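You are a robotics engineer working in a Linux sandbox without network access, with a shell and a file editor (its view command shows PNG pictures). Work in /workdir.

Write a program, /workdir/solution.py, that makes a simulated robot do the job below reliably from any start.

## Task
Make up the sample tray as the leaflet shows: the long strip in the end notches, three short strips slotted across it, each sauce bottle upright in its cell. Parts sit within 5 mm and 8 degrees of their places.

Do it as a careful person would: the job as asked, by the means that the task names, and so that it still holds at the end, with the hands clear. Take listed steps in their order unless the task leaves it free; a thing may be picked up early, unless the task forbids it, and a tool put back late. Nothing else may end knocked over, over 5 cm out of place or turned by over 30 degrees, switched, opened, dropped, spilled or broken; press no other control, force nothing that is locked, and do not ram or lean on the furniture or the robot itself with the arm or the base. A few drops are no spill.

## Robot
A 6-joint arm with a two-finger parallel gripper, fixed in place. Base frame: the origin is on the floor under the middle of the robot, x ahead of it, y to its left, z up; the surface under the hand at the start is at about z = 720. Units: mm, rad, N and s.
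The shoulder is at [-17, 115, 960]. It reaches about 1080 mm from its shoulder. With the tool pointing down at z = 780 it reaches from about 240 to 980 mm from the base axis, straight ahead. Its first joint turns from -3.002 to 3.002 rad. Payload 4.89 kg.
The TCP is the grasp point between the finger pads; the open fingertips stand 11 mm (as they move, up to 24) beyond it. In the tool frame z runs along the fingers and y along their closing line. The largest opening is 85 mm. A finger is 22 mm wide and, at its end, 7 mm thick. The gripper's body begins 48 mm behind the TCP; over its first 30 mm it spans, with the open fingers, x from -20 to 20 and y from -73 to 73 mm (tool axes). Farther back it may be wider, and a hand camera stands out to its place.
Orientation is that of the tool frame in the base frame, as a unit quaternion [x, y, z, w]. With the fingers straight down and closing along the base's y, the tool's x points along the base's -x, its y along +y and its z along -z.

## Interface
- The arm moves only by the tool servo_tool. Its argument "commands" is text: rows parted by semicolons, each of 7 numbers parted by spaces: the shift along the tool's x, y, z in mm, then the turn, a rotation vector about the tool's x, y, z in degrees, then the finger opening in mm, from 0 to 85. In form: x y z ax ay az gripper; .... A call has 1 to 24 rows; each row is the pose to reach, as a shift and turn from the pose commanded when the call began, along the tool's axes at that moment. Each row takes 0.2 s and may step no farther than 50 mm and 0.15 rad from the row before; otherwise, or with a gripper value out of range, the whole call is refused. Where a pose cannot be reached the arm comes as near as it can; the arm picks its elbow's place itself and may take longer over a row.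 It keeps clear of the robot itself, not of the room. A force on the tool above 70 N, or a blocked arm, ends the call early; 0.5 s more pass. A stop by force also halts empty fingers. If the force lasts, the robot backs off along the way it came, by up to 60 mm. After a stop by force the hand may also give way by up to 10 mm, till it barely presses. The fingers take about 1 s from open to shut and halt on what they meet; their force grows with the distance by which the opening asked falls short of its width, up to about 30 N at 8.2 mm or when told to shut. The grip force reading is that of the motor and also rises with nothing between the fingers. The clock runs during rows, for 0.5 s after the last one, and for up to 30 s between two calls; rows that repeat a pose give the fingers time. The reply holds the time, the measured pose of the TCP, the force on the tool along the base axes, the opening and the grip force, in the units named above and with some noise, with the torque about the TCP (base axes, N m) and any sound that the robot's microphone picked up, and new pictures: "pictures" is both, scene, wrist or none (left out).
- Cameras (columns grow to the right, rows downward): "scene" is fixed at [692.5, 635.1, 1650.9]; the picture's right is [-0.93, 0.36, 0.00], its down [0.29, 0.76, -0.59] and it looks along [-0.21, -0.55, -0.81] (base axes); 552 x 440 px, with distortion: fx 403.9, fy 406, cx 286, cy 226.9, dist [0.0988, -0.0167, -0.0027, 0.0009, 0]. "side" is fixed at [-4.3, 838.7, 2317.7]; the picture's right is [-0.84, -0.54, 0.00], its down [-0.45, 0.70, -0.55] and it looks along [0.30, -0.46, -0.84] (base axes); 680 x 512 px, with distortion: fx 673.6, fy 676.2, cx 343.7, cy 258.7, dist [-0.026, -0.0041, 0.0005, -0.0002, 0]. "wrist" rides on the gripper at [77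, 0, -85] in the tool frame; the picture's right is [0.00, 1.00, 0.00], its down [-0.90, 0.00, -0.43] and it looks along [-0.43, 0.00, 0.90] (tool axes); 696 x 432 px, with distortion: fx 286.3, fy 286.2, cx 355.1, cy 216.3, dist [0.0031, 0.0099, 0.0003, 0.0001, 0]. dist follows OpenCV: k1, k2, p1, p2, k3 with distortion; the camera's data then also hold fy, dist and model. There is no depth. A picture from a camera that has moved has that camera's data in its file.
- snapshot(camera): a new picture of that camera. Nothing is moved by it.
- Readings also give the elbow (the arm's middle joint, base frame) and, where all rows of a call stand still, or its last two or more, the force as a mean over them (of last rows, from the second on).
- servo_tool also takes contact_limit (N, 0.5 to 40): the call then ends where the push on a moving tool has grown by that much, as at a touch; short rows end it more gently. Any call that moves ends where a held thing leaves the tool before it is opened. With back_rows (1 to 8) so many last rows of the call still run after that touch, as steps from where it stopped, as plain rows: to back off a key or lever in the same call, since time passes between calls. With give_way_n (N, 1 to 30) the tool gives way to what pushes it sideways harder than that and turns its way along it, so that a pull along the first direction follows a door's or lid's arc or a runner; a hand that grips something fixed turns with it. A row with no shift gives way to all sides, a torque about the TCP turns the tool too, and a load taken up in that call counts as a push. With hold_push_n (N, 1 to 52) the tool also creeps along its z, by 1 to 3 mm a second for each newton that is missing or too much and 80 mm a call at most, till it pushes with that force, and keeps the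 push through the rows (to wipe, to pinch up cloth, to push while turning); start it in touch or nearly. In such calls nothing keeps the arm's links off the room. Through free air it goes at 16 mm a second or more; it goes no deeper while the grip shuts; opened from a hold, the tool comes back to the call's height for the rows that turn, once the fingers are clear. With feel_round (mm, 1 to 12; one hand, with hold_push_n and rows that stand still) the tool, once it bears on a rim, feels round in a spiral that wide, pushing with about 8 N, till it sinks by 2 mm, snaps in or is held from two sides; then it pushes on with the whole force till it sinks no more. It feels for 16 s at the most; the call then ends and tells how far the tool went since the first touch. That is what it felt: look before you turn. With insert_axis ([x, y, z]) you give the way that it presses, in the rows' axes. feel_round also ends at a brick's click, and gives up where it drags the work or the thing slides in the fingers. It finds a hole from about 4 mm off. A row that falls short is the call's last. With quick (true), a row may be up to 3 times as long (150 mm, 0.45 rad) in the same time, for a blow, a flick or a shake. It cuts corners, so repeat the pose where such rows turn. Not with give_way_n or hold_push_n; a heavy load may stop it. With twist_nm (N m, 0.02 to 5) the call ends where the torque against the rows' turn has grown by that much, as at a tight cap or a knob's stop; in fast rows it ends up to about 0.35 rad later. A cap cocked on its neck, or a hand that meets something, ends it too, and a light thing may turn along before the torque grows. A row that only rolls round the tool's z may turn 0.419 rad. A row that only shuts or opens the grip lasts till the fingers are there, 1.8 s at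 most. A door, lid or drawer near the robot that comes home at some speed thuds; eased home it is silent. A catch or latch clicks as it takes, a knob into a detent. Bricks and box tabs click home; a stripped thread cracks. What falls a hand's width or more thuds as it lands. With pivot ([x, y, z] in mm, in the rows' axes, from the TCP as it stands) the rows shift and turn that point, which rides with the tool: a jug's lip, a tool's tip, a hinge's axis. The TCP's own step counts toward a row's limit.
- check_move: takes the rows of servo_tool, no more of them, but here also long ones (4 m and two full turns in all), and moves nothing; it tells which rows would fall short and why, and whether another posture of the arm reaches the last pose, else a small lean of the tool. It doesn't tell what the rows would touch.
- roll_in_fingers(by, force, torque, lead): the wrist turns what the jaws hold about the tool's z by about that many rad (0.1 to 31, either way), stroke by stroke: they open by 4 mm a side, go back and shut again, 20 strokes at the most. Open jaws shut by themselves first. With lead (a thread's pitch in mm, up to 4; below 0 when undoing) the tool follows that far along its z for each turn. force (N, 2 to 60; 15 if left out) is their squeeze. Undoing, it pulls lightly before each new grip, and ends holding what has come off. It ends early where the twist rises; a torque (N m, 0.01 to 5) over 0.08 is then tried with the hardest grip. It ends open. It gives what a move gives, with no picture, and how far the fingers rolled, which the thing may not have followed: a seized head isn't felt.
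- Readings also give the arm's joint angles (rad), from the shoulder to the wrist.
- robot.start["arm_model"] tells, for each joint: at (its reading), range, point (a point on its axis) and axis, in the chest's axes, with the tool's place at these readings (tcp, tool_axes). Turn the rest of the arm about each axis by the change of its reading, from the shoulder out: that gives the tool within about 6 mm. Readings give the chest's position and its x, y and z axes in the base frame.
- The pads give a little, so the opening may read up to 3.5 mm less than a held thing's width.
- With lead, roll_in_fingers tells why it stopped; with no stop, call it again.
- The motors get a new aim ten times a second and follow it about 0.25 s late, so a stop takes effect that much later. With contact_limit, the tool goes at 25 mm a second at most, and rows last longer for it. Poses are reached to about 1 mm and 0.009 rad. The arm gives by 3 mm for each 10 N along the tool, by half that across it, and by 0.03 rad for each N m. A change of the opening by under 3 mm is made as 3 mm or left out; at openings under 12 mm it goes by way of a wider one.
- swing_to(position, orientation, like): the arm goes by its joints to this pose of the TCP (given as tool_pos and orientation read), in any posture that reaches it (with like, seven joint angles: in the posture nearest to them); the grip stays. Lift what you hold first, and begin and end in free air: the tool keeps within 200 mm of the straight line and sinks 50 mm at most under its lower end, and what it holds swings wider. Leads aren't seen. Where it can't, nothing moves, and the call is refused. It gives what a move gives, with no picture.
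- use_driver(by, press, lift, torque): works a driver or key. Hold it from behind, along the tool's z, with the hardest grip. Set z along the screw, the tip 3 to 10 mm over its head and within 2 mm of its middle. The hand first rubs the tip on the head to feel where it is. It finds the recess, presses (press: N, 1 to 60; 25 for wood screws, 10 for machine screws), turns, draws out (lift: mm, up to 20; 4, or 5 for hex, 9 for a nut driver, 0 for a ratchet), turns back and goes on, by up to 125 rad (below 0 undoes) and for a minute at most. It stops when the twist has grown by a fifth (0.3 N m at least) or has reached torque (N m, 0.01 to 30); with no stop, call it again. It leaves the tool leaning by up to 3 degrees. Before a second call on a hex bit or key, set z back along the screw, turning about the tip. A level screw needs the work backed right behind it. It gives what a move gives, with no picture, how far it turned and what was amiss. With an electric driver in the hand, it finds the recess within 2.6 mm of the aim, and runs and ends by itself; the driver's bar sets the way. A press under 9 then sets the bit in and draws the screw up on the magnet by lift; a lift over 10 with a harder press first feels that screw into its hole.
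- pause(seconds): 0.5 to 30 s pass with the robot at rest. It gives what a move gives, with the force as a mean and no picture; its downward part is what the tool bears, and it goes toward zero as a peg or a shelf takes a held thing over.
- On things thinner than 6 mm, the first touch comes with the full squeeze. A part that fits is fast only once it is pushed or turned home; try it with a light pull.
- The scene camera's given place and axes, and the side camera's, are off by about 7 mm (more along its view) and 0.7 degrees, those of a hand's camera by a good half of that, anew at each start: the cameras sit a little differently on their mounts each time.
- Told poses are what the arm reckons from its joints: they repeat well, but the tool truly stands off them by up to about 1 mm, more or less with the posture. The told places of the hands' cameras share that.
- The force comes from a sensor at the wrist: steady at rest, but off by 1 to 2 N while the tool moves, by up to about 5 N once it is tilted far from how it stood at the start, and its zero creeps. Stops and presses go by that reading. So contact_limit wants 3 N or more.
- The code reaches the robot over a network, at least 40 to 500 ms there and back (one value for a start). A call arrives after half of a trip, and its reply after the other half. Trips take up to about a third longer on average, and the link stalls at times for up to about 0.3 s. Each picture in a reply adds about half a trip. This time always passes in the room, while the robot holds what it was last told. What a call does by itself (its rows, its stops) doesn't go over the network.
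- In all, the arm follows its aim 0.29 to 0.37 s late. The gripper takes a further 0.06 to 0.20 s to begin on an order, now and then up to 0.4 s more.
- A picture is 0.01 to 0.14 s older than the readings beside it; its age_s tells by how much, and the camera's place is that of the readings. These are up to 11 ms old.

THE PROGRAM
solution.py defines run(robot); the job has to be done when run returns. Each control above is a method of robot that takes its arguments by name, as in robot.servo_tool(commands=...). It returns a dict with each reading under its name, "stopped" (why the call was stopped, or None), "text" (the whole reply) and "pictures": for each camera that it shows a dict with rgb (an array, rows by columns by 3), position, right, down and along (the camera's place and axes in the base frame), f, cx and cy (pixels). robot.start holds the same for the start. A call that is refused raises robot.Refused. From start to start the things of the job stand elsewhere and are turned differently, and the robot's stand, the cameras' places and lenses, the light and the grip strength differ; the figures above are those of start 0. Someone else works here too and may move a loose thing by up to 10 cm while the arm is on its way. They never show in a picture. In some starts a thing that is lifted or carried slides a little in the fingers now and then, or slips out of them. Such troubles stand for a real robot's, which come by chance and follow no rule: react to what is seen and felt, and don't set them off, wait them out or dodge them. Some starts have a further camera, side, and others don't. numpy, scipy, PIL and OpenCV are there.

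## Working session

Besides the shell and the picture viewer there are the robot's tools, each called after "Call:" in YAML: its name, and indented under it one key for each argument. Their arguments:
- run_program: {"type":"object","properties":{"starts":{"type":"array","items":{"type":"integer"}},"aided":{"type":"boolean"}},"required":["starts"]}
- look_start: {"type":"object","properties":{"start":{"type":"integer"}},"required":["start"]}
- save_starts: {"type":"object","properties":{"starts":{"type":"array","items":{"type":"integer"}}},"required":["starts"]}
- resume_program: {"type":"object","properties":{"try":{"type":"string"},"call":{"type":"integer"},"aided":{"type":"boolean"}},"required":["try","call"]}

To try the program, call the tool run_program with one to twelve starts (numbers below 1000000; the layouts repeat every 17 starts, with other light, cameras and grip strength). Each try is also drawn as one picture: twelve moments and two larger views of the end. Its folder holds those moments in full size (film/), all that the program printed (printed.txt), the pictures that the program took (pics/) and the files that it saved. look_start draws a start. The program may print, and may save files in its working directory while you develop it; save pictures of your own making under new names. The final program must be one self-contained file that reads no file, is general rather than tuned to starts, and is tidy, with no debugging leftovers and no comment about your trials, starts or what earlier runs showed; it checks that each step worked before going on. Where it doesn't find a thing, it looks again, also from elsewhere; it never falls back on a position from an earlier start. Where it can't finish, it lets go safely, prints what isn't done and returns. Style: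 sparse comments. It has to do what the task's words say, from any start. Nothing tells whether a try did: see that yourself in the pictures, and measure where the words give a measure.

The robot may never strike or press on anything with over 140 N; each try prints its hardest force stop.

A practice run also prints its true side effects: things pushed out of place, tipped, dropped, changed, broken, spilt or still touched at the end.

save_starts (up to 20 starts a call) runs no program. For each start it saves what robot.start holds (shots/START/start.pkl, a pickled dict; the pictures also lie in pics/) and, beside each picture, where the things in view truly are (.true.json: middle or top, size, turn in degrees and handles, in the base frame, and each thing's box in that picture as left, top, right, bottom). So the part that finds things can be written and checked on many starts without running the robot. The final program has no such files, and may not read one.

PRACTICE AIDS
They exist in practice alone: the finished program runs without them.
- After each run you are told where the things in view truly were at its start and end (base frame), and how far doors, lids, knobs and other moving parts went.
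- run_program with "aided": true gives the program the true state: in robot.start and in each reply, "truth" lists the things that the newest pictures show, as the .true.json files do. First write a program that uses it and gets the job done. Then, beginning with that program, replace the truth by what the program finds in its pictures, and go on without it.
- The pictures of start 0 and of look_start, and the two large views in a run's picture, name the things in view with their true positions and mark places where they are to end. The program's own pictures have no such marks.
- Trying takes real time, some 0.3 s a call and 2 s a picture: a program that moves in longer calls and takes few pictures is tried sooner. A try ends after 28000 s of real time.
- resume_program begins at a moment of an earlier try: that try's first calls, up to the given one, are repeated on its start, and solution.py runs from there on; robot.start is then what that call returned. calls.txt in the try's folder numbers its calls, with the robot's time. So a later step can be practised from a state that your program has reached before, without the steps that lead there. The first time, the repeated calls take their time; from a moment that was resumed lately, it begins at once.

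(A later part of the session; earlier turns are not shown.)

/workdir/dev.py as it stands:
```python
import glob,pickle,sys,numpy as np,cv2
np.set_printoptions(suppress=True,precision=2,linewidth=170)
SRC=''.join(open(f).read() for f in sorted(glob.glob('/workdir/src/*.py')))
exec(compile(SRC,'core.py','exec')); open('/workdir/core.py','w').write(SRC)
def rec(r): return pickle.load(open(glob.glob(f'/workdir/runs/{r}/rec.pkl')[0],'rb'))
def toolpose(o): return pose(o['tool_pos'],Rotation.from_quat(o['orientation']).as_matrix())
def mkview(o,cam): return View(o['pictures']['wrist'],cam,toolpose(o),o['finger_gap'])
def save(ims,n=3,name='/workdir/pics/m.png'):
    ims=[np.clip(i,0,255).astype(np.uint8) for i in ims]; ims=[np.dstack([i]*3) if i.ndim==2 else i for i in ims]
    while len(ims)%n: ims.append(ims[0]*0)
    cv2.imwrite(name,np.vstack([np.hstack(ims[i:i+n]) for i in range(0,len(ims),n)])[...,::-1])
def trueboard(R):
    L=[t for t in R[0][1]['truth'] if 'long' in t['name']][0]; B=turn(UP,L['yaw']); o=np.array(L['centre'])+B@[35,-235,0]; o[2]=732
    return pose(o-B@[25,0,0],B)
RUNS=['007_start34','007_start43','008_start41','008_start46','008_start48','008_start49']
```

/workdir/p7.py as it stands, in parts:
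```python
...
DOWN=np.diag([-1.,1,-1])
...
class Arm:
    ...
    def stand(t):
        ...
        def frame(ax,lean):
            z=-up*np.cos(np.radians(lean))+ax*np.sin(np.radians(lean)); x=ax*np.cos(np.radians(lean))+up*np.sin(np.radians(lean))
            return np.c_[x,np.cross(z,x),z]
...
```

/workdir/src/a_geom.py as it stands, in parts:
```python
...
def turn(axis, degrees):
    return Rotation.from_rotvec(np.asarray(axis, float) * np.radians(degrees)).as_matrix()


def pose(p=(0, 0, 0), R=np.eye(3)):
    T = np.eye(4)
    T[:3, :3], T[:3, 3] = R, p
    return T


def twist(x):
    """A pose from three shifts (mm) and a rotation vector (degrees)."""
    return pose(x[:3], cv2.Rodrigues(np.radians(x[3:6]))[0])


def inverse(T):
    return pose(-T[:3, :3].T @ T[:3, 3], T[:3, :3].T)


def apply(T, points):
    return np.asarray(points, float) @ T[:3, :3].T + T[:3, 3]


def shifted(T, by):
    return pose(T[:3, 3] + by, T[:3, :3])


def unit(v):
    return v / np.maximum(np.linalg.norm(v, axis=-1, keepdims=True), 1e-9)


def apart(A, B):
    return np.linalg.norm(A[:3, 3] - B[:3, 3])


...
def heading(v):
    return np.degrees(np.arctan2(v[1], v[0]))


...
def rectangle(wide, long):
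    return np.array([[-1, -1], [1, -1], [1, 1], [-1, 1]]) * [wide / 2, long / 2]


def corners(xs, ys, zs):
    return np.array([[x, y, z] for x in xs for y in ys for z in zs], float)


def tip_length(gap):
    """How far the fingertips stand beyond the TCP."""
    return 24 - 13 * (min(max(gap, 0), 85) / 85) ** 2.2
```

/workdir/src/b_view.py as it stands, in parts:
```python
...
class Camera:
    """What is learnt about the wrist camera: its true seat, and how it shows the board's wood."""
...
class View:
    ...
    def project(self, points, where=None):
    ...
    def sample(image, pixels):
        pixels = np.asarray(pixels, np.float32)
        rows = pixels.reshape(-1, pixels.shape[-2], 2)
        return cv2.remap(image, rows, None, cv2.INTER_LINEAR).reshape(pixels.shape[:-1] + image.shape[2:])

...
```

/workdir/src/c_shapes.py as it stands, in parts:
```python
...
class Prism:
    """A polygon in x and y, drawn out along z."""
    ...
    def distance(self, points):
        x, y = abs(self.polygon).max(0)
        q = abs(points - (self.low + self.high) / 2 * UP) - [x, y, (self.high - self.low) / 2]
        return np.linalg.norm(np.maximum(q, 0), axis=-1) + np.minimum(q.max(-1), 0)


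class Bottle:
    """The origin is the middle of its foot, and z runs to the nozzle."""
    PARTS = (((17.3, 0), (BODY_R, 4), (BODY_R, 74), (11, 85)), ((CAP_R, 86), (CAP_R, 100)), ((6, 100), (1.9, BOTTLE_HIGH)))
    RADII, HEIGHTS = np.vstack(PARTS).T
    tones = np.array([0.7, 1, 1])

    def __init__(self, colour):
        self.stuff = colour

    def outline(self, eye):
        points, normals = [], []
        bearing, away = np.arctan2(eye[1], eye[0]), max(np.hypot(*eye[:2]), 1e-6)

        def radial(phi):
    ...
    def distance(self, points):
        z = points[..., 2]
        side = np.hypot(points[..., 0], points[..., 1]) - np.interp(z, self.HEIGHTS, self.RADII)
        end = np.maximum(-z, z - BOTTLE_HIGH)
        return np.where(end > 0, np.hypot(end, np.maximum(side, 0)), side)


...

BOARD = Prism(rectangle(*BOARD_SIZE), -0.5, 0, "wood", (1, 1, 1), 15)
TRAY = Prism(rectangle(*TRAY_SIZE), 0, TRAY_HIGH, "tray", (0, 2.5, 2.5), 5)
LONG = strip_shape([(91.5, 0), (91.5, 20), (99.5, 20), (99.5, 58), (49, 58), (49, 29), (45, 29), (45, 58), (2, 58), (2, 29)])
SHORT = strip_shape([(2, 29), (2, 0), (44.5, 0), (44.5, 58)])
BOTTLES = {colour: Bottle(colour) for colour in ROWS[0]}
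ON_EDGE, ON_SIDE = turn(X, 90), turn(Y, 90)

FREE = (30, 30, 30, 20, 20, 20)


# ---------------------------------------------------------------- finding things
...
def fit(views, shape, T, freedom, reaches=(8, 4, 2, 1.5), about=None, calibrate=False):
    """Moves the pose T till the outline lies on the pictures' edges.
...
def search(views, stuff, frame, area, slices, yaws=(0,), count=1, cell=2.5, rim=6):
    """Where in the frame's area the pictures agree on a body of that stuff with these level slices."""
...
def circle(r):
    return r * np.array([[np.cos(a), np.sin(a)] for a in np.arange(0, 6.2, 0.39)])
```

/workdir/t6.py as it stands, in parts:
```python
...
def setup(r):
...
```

```bash
cd /workdir; cat > src/d_arm.py <<'E'


# ---------------------------------------------------------------- the arm

class Setback(Exception):
    """A step did not work; the job looks again and retries."""


def hand_spheres(gap):
    """The hand and its camera as spheres (x, y, z, radius) in the tool frame."""
    g, tip = gap / 2, tip_length(gap)
    finger = [[x, g + 3.5, tip - z, 3.5] for x in (-8, 0, 8) for z in (3.5, 11, 19, 27, 35)]
    finger += [[x, g + 10, tip - z, 7] for x in (-7, 7) for z in (28, 38, 48)] + [[0, g / 2 + 36, -58, 17]]
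    body = [[0, 0, -z, 40] for z in (88, 125, 165, 205)] + [[77, 0, -95, 24], [45, 0, -115, 24]]
    return np.vstack([finger, np.array(finger) * [1, -1, 1, 1], body])


class Arm:
    def __init__(self, robot):
        self.robot, self.camera, self.opening = robot, Camera(), 85
        self.read(robot.start)
        self.aim = self.tool
        model = robot.start["arm_model"]
        points, axes = np.array(model["point"]), np.array(model["axis"])
        self.shoulder = points[0] + robot.start["chest position"]
        self.offset = (points[5] - points[0]) @ axes[1]
        self.span = sum(np.linalg.norm(np.cross(points[b] - points[a], axes[1])) for a, b in ((1, 3), (3, 4)))
        self.wrist_length = abs((points[6] - points[5]) @ axes[5])
        self.hand_length = abs((model["tcp"] - points[5]) @ axes[6])

    def read(self, reply):
        self.reply, self.gap = reply, reply["finger_gap"]
        self.tool = pose(reply["tool_pos"], Rotation.from_quat(reply["orientation"]).as_matrix())

    def posture(self, T):
        """The middles of the three wrist joints and the last joint's angle, with the tool at T."""
        wrist = T[:3, 3] - self.hand_length * T[:3, 2]
        out = wrist - self.shoulder
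        across = turn(UP, heading(out) - np.degrees(np.arcsin(min(self.offset / np.hypot(*out[:2]), 1)))) @ Y
        back = unit(np.cross(across, T[:3, 2]))
        middle = wrist + self.wrist_length * back
        return np.array([wrist, middle, middle - self.offset * across]), heading(back @ T[:3, :2])

    def reaches(self, T):
        joints, roll = self.posture(T)
        return 260 < np.linalg.norm(joints[2] - self.shoulder) < self.span - 6 and abs(roll) < 165

    def move(self, goal=None, opening=None, step=40, touch=None, look=False):
        """Goes straight to the goal. With touch (N) it ends at a contact and says so."""
        goal = self.aim if goal is None else goal
        self.opening = self.opening if opening is None else opening
        while True:
            way = inverse(self.aim) @ goal
            way = np.r_[way[:3, 3], Rotation.from_matrix(way[:3, :3]).as_rotvec(degrees=True)]
            count = int(max(np.linalg.norm(way[:3]) / step, np.linalg.norm(way[3:]) / min(7, step / 4))) + 1
            shares = np.arange(1, min(count, 24) + 1) / count
            rows = "; ".join(" ".join(f"{v:.3f}" for v in (*way * share, self.opening)) for share in shares)
            options = {"contact_limit": touch} if touch else {}
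            if look and count <= 24:
                options["pictures"] = "wrist"
            self.read(self.robot.servo_tool(commands=rows, **options))
            stopped = self.reply["stopped"] or ""
            if "row's line" in stopped:
                done = apply(inverse(self.aim), self.tool[:3, 3]) @ way[:3] / max(way[:3] @ way[:3], 1e-6)
                self.aim = self.aim @ twist(way * np.clip(done, 0, 1))
                return True
            self.aim = self.aim @ twist(way * shares[-1])
            if stopped or "out of reach" in self.reply["text"]:
                self.aim = self.tool
                raise Setback(stopped or "out of reach")
            if count <= 24:
                return False

    def shift(self, by, **options):
        return self.move(shifted(self.aim, by), **options)

    def correct(self, goal):
        """Takes out what the servos have left of the way to the goal."""
        miss = goal[:3, 3] - self.tool[:3, 3]
        if np.linalg.norm(miss[:2]) > 0.8:
            self.shift(0.8 * miss)
        return shifted(goal, self.aim[:3, 3] - goal[:3, 3])

    def travel(self, goal, level, opening=None, step=45, look=False):
        """Goes to the goal, crossing with the TCP no lower than level."""
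        if self.aim[2, 3] < level - 2:
            self.shift((level - self.aim[2, 3]) * UP, step=step)
        over = shifted(goal, max(level - goal[2, 3], 0) * UP)
        if abs(self.posture(over)[1] - self.posture(self.aim)[1]) > 160:
            middle = (over[:3, 3] + self.aim[:3, 3]) / 2
            self.move(pose(middle, turn(UP, heading(middle)) @ DOWN), opening, step)
        if apart(over, goal) > 2:
            self.move(over, opening, step)
        self.move(goal, opening, step, look=look)
        return self.view() if look else None

    def view(self):
        if "wrist" not in (self.reply.get("pictures") or {}):
            self.move(look=True)
        return View(self.reply["pictures"]["wrist"], self.camera, self.tool, self.gap)
E
cat > src/e_job.py <<'E'


# ---------------------------------------------------------------- the work place

EYE, SIGHT = np.array([77, 0, -84]), unit(np.array([-0.27, 0, 1]))
WORK_AREA = ((-190, 180), (-620, 600))
CROSSING = BOTTLE_HIGH + 44
TABLE = Prism(rectangle(800, 1220), -50, 0, None, (), 400)
BALL = Prism(rectangle(60, 60), 0, 48, None, (), 30)
FILLED = Prism(rectangle(TRAY_SIZE[0], LONG.length), 0, TRAY_FLOOR + STRIP_HIGH, None, (), 50)


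class Thing:
    def __init__(self, shape, T, support=1.0):
        self.shape, self.pose, self.support = shape, T, support

    @property
    def is_bottle(self):
        return isinstance(self.shape, Bottle)

    @property
    def upright(self):
        return self.pose[2, 2 if self.is_bottle else 1] > 0.95

    def spheres(self):
        if self.is_bottle:
            heights = np.array([12, 28, 44, 62, 92, 108, 120])
            return np.c_[np.outer(heights, UP), np.interp(heights, Bottle.HEIGHTS, Bottle.RADII)]
        half = self.shape.length / 2
        points = corners(np.linspace(-half, half, int(half / 7)), np.linspace(-28, 28, 5), [0])
        return np.c_[points, np.ones(len(points))]

    def overlaps(self, other):
        return other.shape.distance(apply(inverse(other.pose) @ self.pose, self.spheres()[:, :3])).min() < (8 if self.is_bottle else 2)


class Bench:
    """Looks at the work place and keeps track of what is where."""

    def __init__(self, arm):
        self.arm = arm
        self.board = self.tray = None
        self.loose, self.fixed, self.placed = [], [], []
        self.surveys = 0

    def level(self, height):
        return self.board[2, 3] + height

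    def ground(self, point):
        """The height of what a thing would stand on at that point."""
        if self.tray is not None and TRAY.distance(apply(inverse(self.tray), point) * [1, 1, 0] + 20 * UP) < 0:
            return self.level(TRAY_FLOOR)
        on_board = (abs(apply(inverse(self.board), point)[:2]) < np.array(BOARD_SIZE) / 2 + 3).all()
        return self.level(0 if on_board else -BOARD_THICK)

    def grounded(self, T, height=0):
        return shifted(T, (self.ground(T[:3, 3]) + height - T[2, 3]) * UP)

    def look(self, at, distance, yaw=0, tilt=0, roll=0, opening=70):
        """A picture of the point from that far off, with the hand turned as given against the board."""
        R = self.board[:3, :3] @ turn(UP, yaw) @ turn(Y, tilt) @ turn(X, roll) @ DOWN
        inward = np.cross(unit((at - self.arm.shoulder) * [1, 1, 0]), UP)
        for lean in range(0, 60, 4):
            leant = turn(inward, lean) @ R
            goal = pose(at - leant @ (SIGHT * distance + EYE), leant)
            goal[2, 3] = max(goal[2, 3], self.level(CROSSING))
            if self.arm.reaches(goal) and self.wall_room(goal) > 10:
                return self.arm.travel(goal, self.level(CROSSING), opening, look=True)
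            if self.wall_room(goal) <= 10:
                R = turn(self.board[:3, 0], -4) @ R
        raise Setback("no place to look from")

    def overview(self):
        """Pictures along the board, each time from slightly different places."""
        x, y = ((0, 0), (35, 40), (-30, -35))[self.surveys % 3]
        self.surveys += 1
        stations = np.array([370, 235, 40, -160, -340]) + y
        if apply(inverse(self.board), self.arm.aim[:3, 3])[1] < 0:
            stations = stations[::-1]
        return [self.look(apply(self.board, (x, s, 40)), 400, opening=85) for s in stations]

    def find_board(self):
        start = self.arm.robot.start
        views = [View(picture, Camera()) for name, picture in start["pictures"].items() if name != "wrist"]
        views.append(self.arm.view())
        top = pose((0, 0, 720 + BOARD_THICK))
        for bearing in (0, 40, -40, None):
            found = search(views, "wood", top, ((-500, 1400), (-1300, 1300)), [(0, BOARD.polygon)], range(-90, 90, 3), cell=10, rim=20)
            if found and found[0][1] > 0.35:
                break
            if bearing is None:
                raise Setback("the board is not to be seen")
            views.append(self.arm.travel(pose(R=turn(UP, bearing)) @ pose((560, 80, 1120), DOWN), 1050, look=True))
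        self.board = found[0][0]
        if self.board[:2, 0] @ self.board[:2, 3] < 0:
            self.board = self.board @ pose(R=turn(UP, 180))

    def get_bearings(self):
        """Finds the board and the tray, learns the wrist camera on them, and finds the parts."""
        if self.board is None:
            self.find_board()
        views = self.overview()
        spots = apply(self.board, corners(range(-130, 131, 10), range(-400, 401, 10), [0]))
        tones = np.vstack([v.sample(v.tones, v.project(spots))[v.sample(v.clear, v.project(spots)) > 0.9] for v in views])
        self.arm.camera.wood = np.median(tones[tones[:, 0] > np.median(tones[:, 0])], 0)
        self.board, _ = fit(views, BOARD, self.board, (30, 30, 2, 0, 0, 5), (25, 10, 5, 3))
        self.find_tray(views)
        rim = apply(self.tray, TRAY_HIGH * UP)
        near = [self.look(rim, 230, yaw, tilt, opening=85) for yaw, tilt in ((90, 0), (90, -22), (0, -22), (-90, -22), (-90, 0), (0, 0))]
        tray, support = fit(near + views, TRAY, self.tray, (30, 30, 2, 0, 0, 10), (10, 6, 3, 2, 1.5), calibrate=True)
        if support < 0.7:
            self.arm.camera.seat = np.eye(4)
            raise Setback("the pictures of the tray do not agree")
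        self.tray = tray
        self.board, _ = fit(views, BOARD, shifted(self.board, (tray[2, 3] - self.board[2, 3]) * UP), (30, 30, 0, 0, 0, 5), (6, 3, 2))
        self.find_parts(views)

    def find_tray(self, views):
        slices = [(TRAY_HIGH, TRAY.polygon), (TRAY_HIGH / 2, TRAY.polygon)]
        found = [T for T, _ in search(views, "tray", self.board, ((-130, 130), (-380, 380)), slices, range(-90, 90, 5), count=3)]
        if self.tray is not None:
            found.append(self.tray)
        fits = [fit(views, TRAY, T, (30, 30, 0, 0, 0, 10), (10, 5, 3, 2)) for T in found]
        tray, support = max(fits, key=lambda f: f[1], default=(None, 0))
        if support < 0.35:
            raise Setback("the tray is not to be seen")
        self.tray = tray

    def find_parts(self, views):
        found = []
        for colour, shape in BOTTLES.items():
            for T, score in search(views, colour, self.board, WORK_AREA, [(58, circle(18)), (88, circle(10))], count=5):
                T, support = fit(views, shape, self.grounded(T), (20, 20, 0, 0, 0, 0))
                found.append(Thing(shape, T, support))
            for T, score in search(views, colour, self.board, WORK_AREA, [(14, Bottle.SIDE)], range(0, 360, 10), count=3):
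                if score > 0.45:
                    T, support = fit(views, shape, self.grounded(T, BODY_R) @ pose((-62, 0, 0), ON_SIDE), (20, 20, 2, 1, 1, 15))
                    found.append(Thing(shape, T, support))
        for shape in (LONG, SHORT):
            for T, score in search(views, "card", self.board, WORK_AREA, [(54, rectangle(shape.length, 4))], count=10, cell=2):
                T, support = fit(views, shape, T @ pose((0, 0, 31), ON_EDGE), (20, 20, 0, 0, 0, 3))
                found.append(Thing(shape, T, support + 0.15 * (shape is LONG)))
        self.loose = []
        taken = self.in_tray()
        for thing in sorted(found, key=lambda t: -t.support):
            wanted = {LONG: 1, SHORT: 3}.get(thing.shape, 2) - sum(t.shape is thing.shape for t in taken + self.loose)
            if wanted > 0 and thing.support > 0.35 and not any(thing.overlaps(t) for t in taken + self.loose):
                self.loose.append(thing)
        if not self.fixed:
            self.fixed = [Thing(Prism(rectangle(t.shape.length, 22), 0, 14, None, (), 10), t.pose @ inverse(pose((0, 0, 31), ON_EDGE)))
                          for t in self.loose if not t.is_bottle]
        self.others = [Thing(BALL, T) for T, score in search(views, "red", self.board, WORK_AREA, [(25, circle(20))], count=8)
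                       if score > 0.25 and all(t.shape.distance(apply(inverse(t.pose), T[:3, 3] + 20 * UP)) > 12 for t in taken + self.loose)]

    def survey(self):
        views = self.overview()
        self.find_tray(views)
        self.find_parts(views)

    def in_tray(self):
        return [Thing(t.shape, self.tray @ t.pose) for t in self.placed]

    def wall_room(self, T):
        """The room between the arm and the table's ends, beyond which walls or shelves may stand."""
        joints = self.arm.posture(T)[0]
        return 600 - 62 + apply(inverse(self.board), joints)[:, 1].min()

    def room(self, T, spheres, without=(), floor=True):
        """The least distance from the spheres, given in the frame T, to anything known."""
        points = apply(T, spheres[:, :3])
        things = [t for t in self.loose + self.fixed + self.others if t not in without] + self.in_tray()
        things.append(Thing(TRAY, self.tray))
        if floor:
            things += [Thing(BOARD, self.board), Thing(TABLE, self.board @ pose((228, 0, -BOARD_THICK)))]
        x, y, z = apply(inverse(self.board), points).T
        gaps = [t.shape.distance(apply(inverse(t.pose), points)) for t in things] + [610 + y, 175 + 0.5 * z - x]
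        return (np.min(gaps, 0) - spheres[:, 3]).min()

    def hand_room(self, T, gap, without=(), floor=True):
        """The room for the hand at T and on its way in; far below zero where the arm can't get there."""
        if not (self.arm.reaches(T) and self.arm.reaches(T @ pose((0, 0, -70)))):
            return -100
        hand = hand_spheres(gap)
        swept = np.vstack([hand - [0, 0, back, 0] for back in (0, 25, 60)])
        return min(self.room(T, swept, without, floor), self.wall_room(T), self.wall_room(T @ pose((0, 0, -70))))

    def free_spots(self, near):
        """Places on the board, the nearest first."""
        spots = apply(self.board, corners(range(-100, 101, 25), range(-350, 351, 35), [0]))
        return sorted(spots, key=lambda p: np.linalg.norm((p - near)[:2]))
E
python - <<'E'
s=open('/workdir/src/c_shapes.py').read()
s=s.replace("    tones = np.array([0.7, 1, 1])\n","    SIDE = np.c_[np.r_[HEIGHTS, HEIGHTS[::-1]] - BOTTLE_HIGH / 2, np.r_[RADII, -RADII[::-1]]]\n    tones = np.array([0.7, 1, 1])\n")
s=s.replace("BOARD = Prism(rectangle(*BOARD_SIZE), -0.5, 0,","BOARD = Prism(rectangle(*BOARD_SIZE), -BOARD_THICK, 0,")
s=s.replace("\nFREE = (30, 30, 30, 20, 20, 20)\n","")
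open('/workdir/src/c_shapes.py','w').write(s)
E
cat > t10.py <<'E'
from t6 import *
from scipy.ndimage import gaussian_filter1d as gf
ims=[]
for r in RUNS:
    R,B,cam,G,sv,board,T0,info=setup(r)
    g=G('grasp'); h=G('held')
    for k in (0,1):
        row=[]
        for v in (g[k],h[k]):
            xs=np.arange(-30,100,.33); ys=np.arange(-5,5,.33); P=np.stack(np.meshgrid(xs,ys,[4.]),-1)[:,:,0]
            row.append(np.clip(v.sample(v.rgb,v.project(apply(v.tool,P)))*1.6,0,255))
        ims.append(np.vstack(row+[row[0][:4]*0+255]))
save([cv2.resize(i,None,fx=2,fy=2) for i in ims],2)
E
python t10.py
```

```text
(no output)
```

View /workdir/pics/m.png

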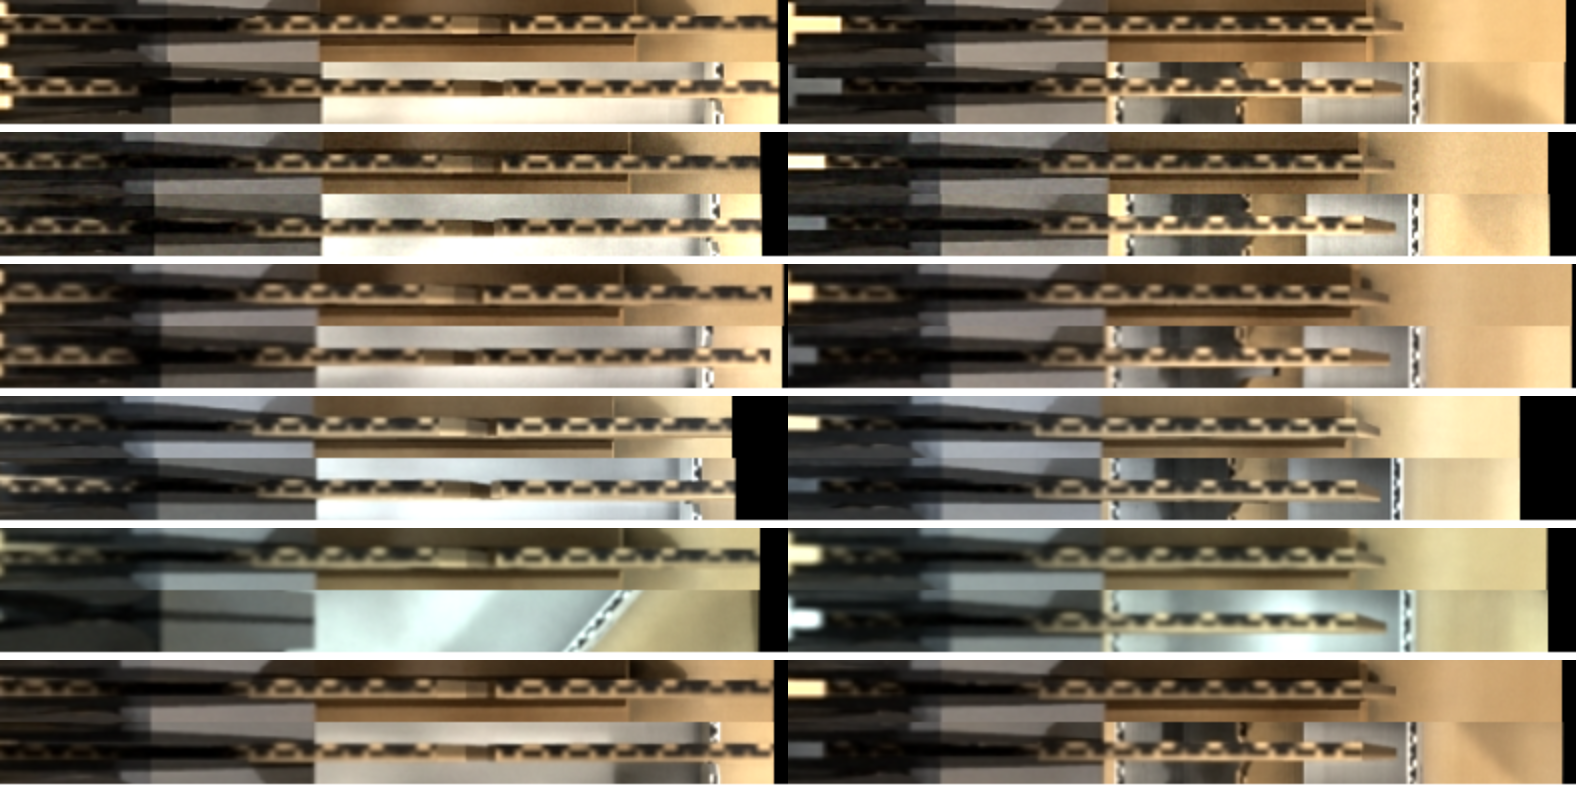

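```bash
cd /workdir && ls && wc -l src/*.py && cat src/a_geom.py src/b_view.py
```

```text
cal0.py
core.py
dev.py
lib0.py
lib1.py
m1.py
m2.py
m3.py
p7.py
pics
runs
shots
solution.py
src
start0
summ.py
t1.py
t10.py
t2.py
t3.py
t4.py
t5.py
t6.py
t7.py
t8.py
t9.py
vis0.py
x2.npy
   79 src/a_geom.py
   83 src/b_view.py
  203 src/c_shapes.py
  100 src/d_arm.py
  190 src/e_job.py
  655 total
"""Make up the sample tray: the long strip, three short strips, then eight sauce bottles."""
from functools import cached_property

import cv2
import numpy as np
from scipy.ndimage import gaussian_filter1d
from scipy.spatial.transform import Rotation

X, Y, UP = np.eye(3)
DOWN = np.diag([-1.0, 1.0, -1.0])

BOARD_SIZE, BOARD_THICK = (300, 840), 12
TRAY_SIZE, TRAY_HIGH, TRAY_FLOOR = (97, 191), 42, 4
STRIP_HIGH, STRIP_THICK, PITCH = 58, 3, 47
BODY_R, CAP_R, BOTTLE_HIGH = 20.3, 12.8, 124
# The leaflet's rows, back row first, each from left to right.
ROWS = (("red", "yellow", "green", "white"), ("white", "green", "yellow", "red"))


# ---------------------------------------------------------------- geometry

def turn(axis, degrees):
    return Rotation.from_rotvec(np.asarray(axis, float) * np.radians(degrees)).as_matrix()


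def pose(p=(0, 0, 0), R=np.eye(3)):
    T = np.eye(4)
    T[:3, :3], T[:3, 3] = R, p
    return T


def twist(x):
    """A pose from three shifts (mm) and a rotation vector (degrees)."""
    return pose(x[:3], cv2.Rodrigues(np.radians(x[3:6]))[0])


def inverse(T):
    return pose(-T[:3, :3].T @ T[:3, 3], T[:3, :3].T)


def apply(T, points):
    return np.asarray(points, float) @ T[:3, :3].T + T[:3, 3]


def shifted(T, by):
    return pose(T[:3, 3] + by, T[:3, :3])


def unit(v):
    return v / np.maximum(np.linalg.norm(v, axis=-1, keepdims=True), 1e-9)


def apart(A, B):
    return np.linalg.norm(A[:3, 3] - B[:3, 3])


def angle(a, b):
    return np.degrees(np.arccos(np.clip(unit(a) @ unit(b), -1, 1)))


def heading(v):
    return np.degrees(np.arctan2(v[1], v[0]))


def ramp(v, zero, one):
    return np.clip((v - zero) / (one - zero), 0, 1)


def rectangle(wide, long):
    return np.array([[-1, -1], [1, -1], [1, 1], [-1, 1]]) * [wide / 2, long / 2]


def corners(xs, ys, zs):
    return np.array([[x, y, z] for x in xs for y in ys for z in zs], float)


def tip_length(gap):
    """How far the fingertips stand beyond the TCP."""
    return 24 - 13 * (min(max(gap, 0), 85) / 85) ** 2.2


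# ---------------------------------------------------------------- pictures

class Camera:
    """What is learnt about the wrist camera: its true seat, and how it shows the board's wood."""

    def __init__(self):
        self.seat = np.eye(4)
        self.wood = np.array([5.1, 0.14, 0.3])


class View:
    def __init__(self, picture, camera, tool=None, gap=0):
        self.rgb = picture["rgb"].astype(np.float32)
        axes = np.array([picture["right"], picture["down"], picture["along"]], float).T
        self.told = pose(picture["position"], Rotation.from_matrix(axes).as_matrix())
        self.focal = np.array([picture["f"], picture.get("fy", picture["f"])])
        self.centre = np.array([picture["cx"], picture["cy"]])
        self.dist = picture.get("dist", np.zeros(5))
        self.camera, self.tool, self.gap = camera, tool, gap
        self.likeness = {}

    @property
    def pose(self):
        return self.told @ self.camera.seat

    def project(self, points, where=None):
        q = apply(inverse(self.pose if where is None else where), points)
        x, y = np.moveaxis(q[..., :2] / np.maximum(q[..., 2:], 1e-3), -1, 0)
        k1, k2, p1, p2, k3 = self.dist
        r = np.minimum(x * x + y * y, 2.5)
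        g = 1 + r * (k1 + r * (k2 + r * k3))
        bent = [x * g + 2 * p1 * x * y + p2 * (r + 2 * x * x), y * g + p1 * (r + 2 * y * y) + 2 * p2 * x * y]
        return np.clip(np.stack(bent, -1) * self.focal + self.centre, -3000, 3000)

    @staticmethod
    def sample(image, pixels):
        pixels = np.asarray(pixels, np.float32)
        rows = pixels.reshape(-1, pixels.shape[-2], 2)
        return cv2.remap(image, rows, None, cv2.INTER_LINEAR).reshape(pixels.shape[:-1] + image.shape[2:])

    @cached_property
    def clear(self):
        """1 where the picture is not covered by the hand."""
        mask = np.ones(self.rgb.shape[:2], np.uint8)
        if self.tool is not None:
            g, tip = self.gap / 2, tip_length(self.gap)
            pad = corners((-11, 11), (g, g + 8), (tip - 38, tip))
            finger = corners((-14, 14), (g + 1, g + 16), (tip - 50, tip - 22))
            knuckle = np.vstack([corners((-14, 14), (g + 2, g + 26), (tip - 52, tip - 42)),
                                 corners((-17, 17), (10, 66), (-62,))])
            palm = corners((-20, 20), (0, 40), (-62, -56))
            for part in (pad, finger, knuckle, palm):
                for side in (1, -1):
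                    pixels = self.project(apply(self.tool, part * [1, side, 1])).astype(np.int32)
                    cv2.fillConvexPoly(mask, cv2.convexHull(pixels), 0)
        mask[[0, -1]] = mask[:, [0, -1]] = 0
        return cv2.erode(mask, np.ones((7, 7), np.uint8)).astype(np.float32)

    @cached_property
    def tones(self):
        """Logarithms of brightness, red over green, and green over blue."""
        r, g, b = cv2.split(np.log(cv2.GaussianBlur(self.rgb, (0, 0), 0.7) + 8))
        return np.dstack([(r + g + b) / 3, r - g, g - b])

    def like(self, stuff):
        """How much each pixel looks like that stuff, from 0 to 1."""
        if stuff not in self.likeness:
            light, red, yellow = cv2.split((self.tones - self.camera.wood).astype(np.float32))
            warm = red + yellow
            brown = ramp(warm, -0.22, -0.1) * ramp(abs(red), 0.4, 0.25) * ramp(yellow, 0.55, 0.4)
            grey = ramp(warm, -0.06, -0.24) * ramp(red, -0.4, -0.28)
            self.likeness[stuff] = {
                "wood": lambda: brown * ramp(light, -0.7, -0.3),
                "card": lambda: brown * ramp(light, -0.15, -0.4),
                "tray": lambda: np.maximum(grey, ramp(light, -0.6, -0.9)),
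                "white": lambda: grey * ramp(light, -0.7, -0.45),
                "red": lambda: ramp(red, 0.3, 0.55),
                "green": lambda: ramp(red, -0.27, -0.47),
                "yellow": lambda: ramp(yellow, 0.35, 0.6) * ramp(abs(red), 0.4, 0.25),
            }[stuff]()
        return self.likeness[stuff]
```

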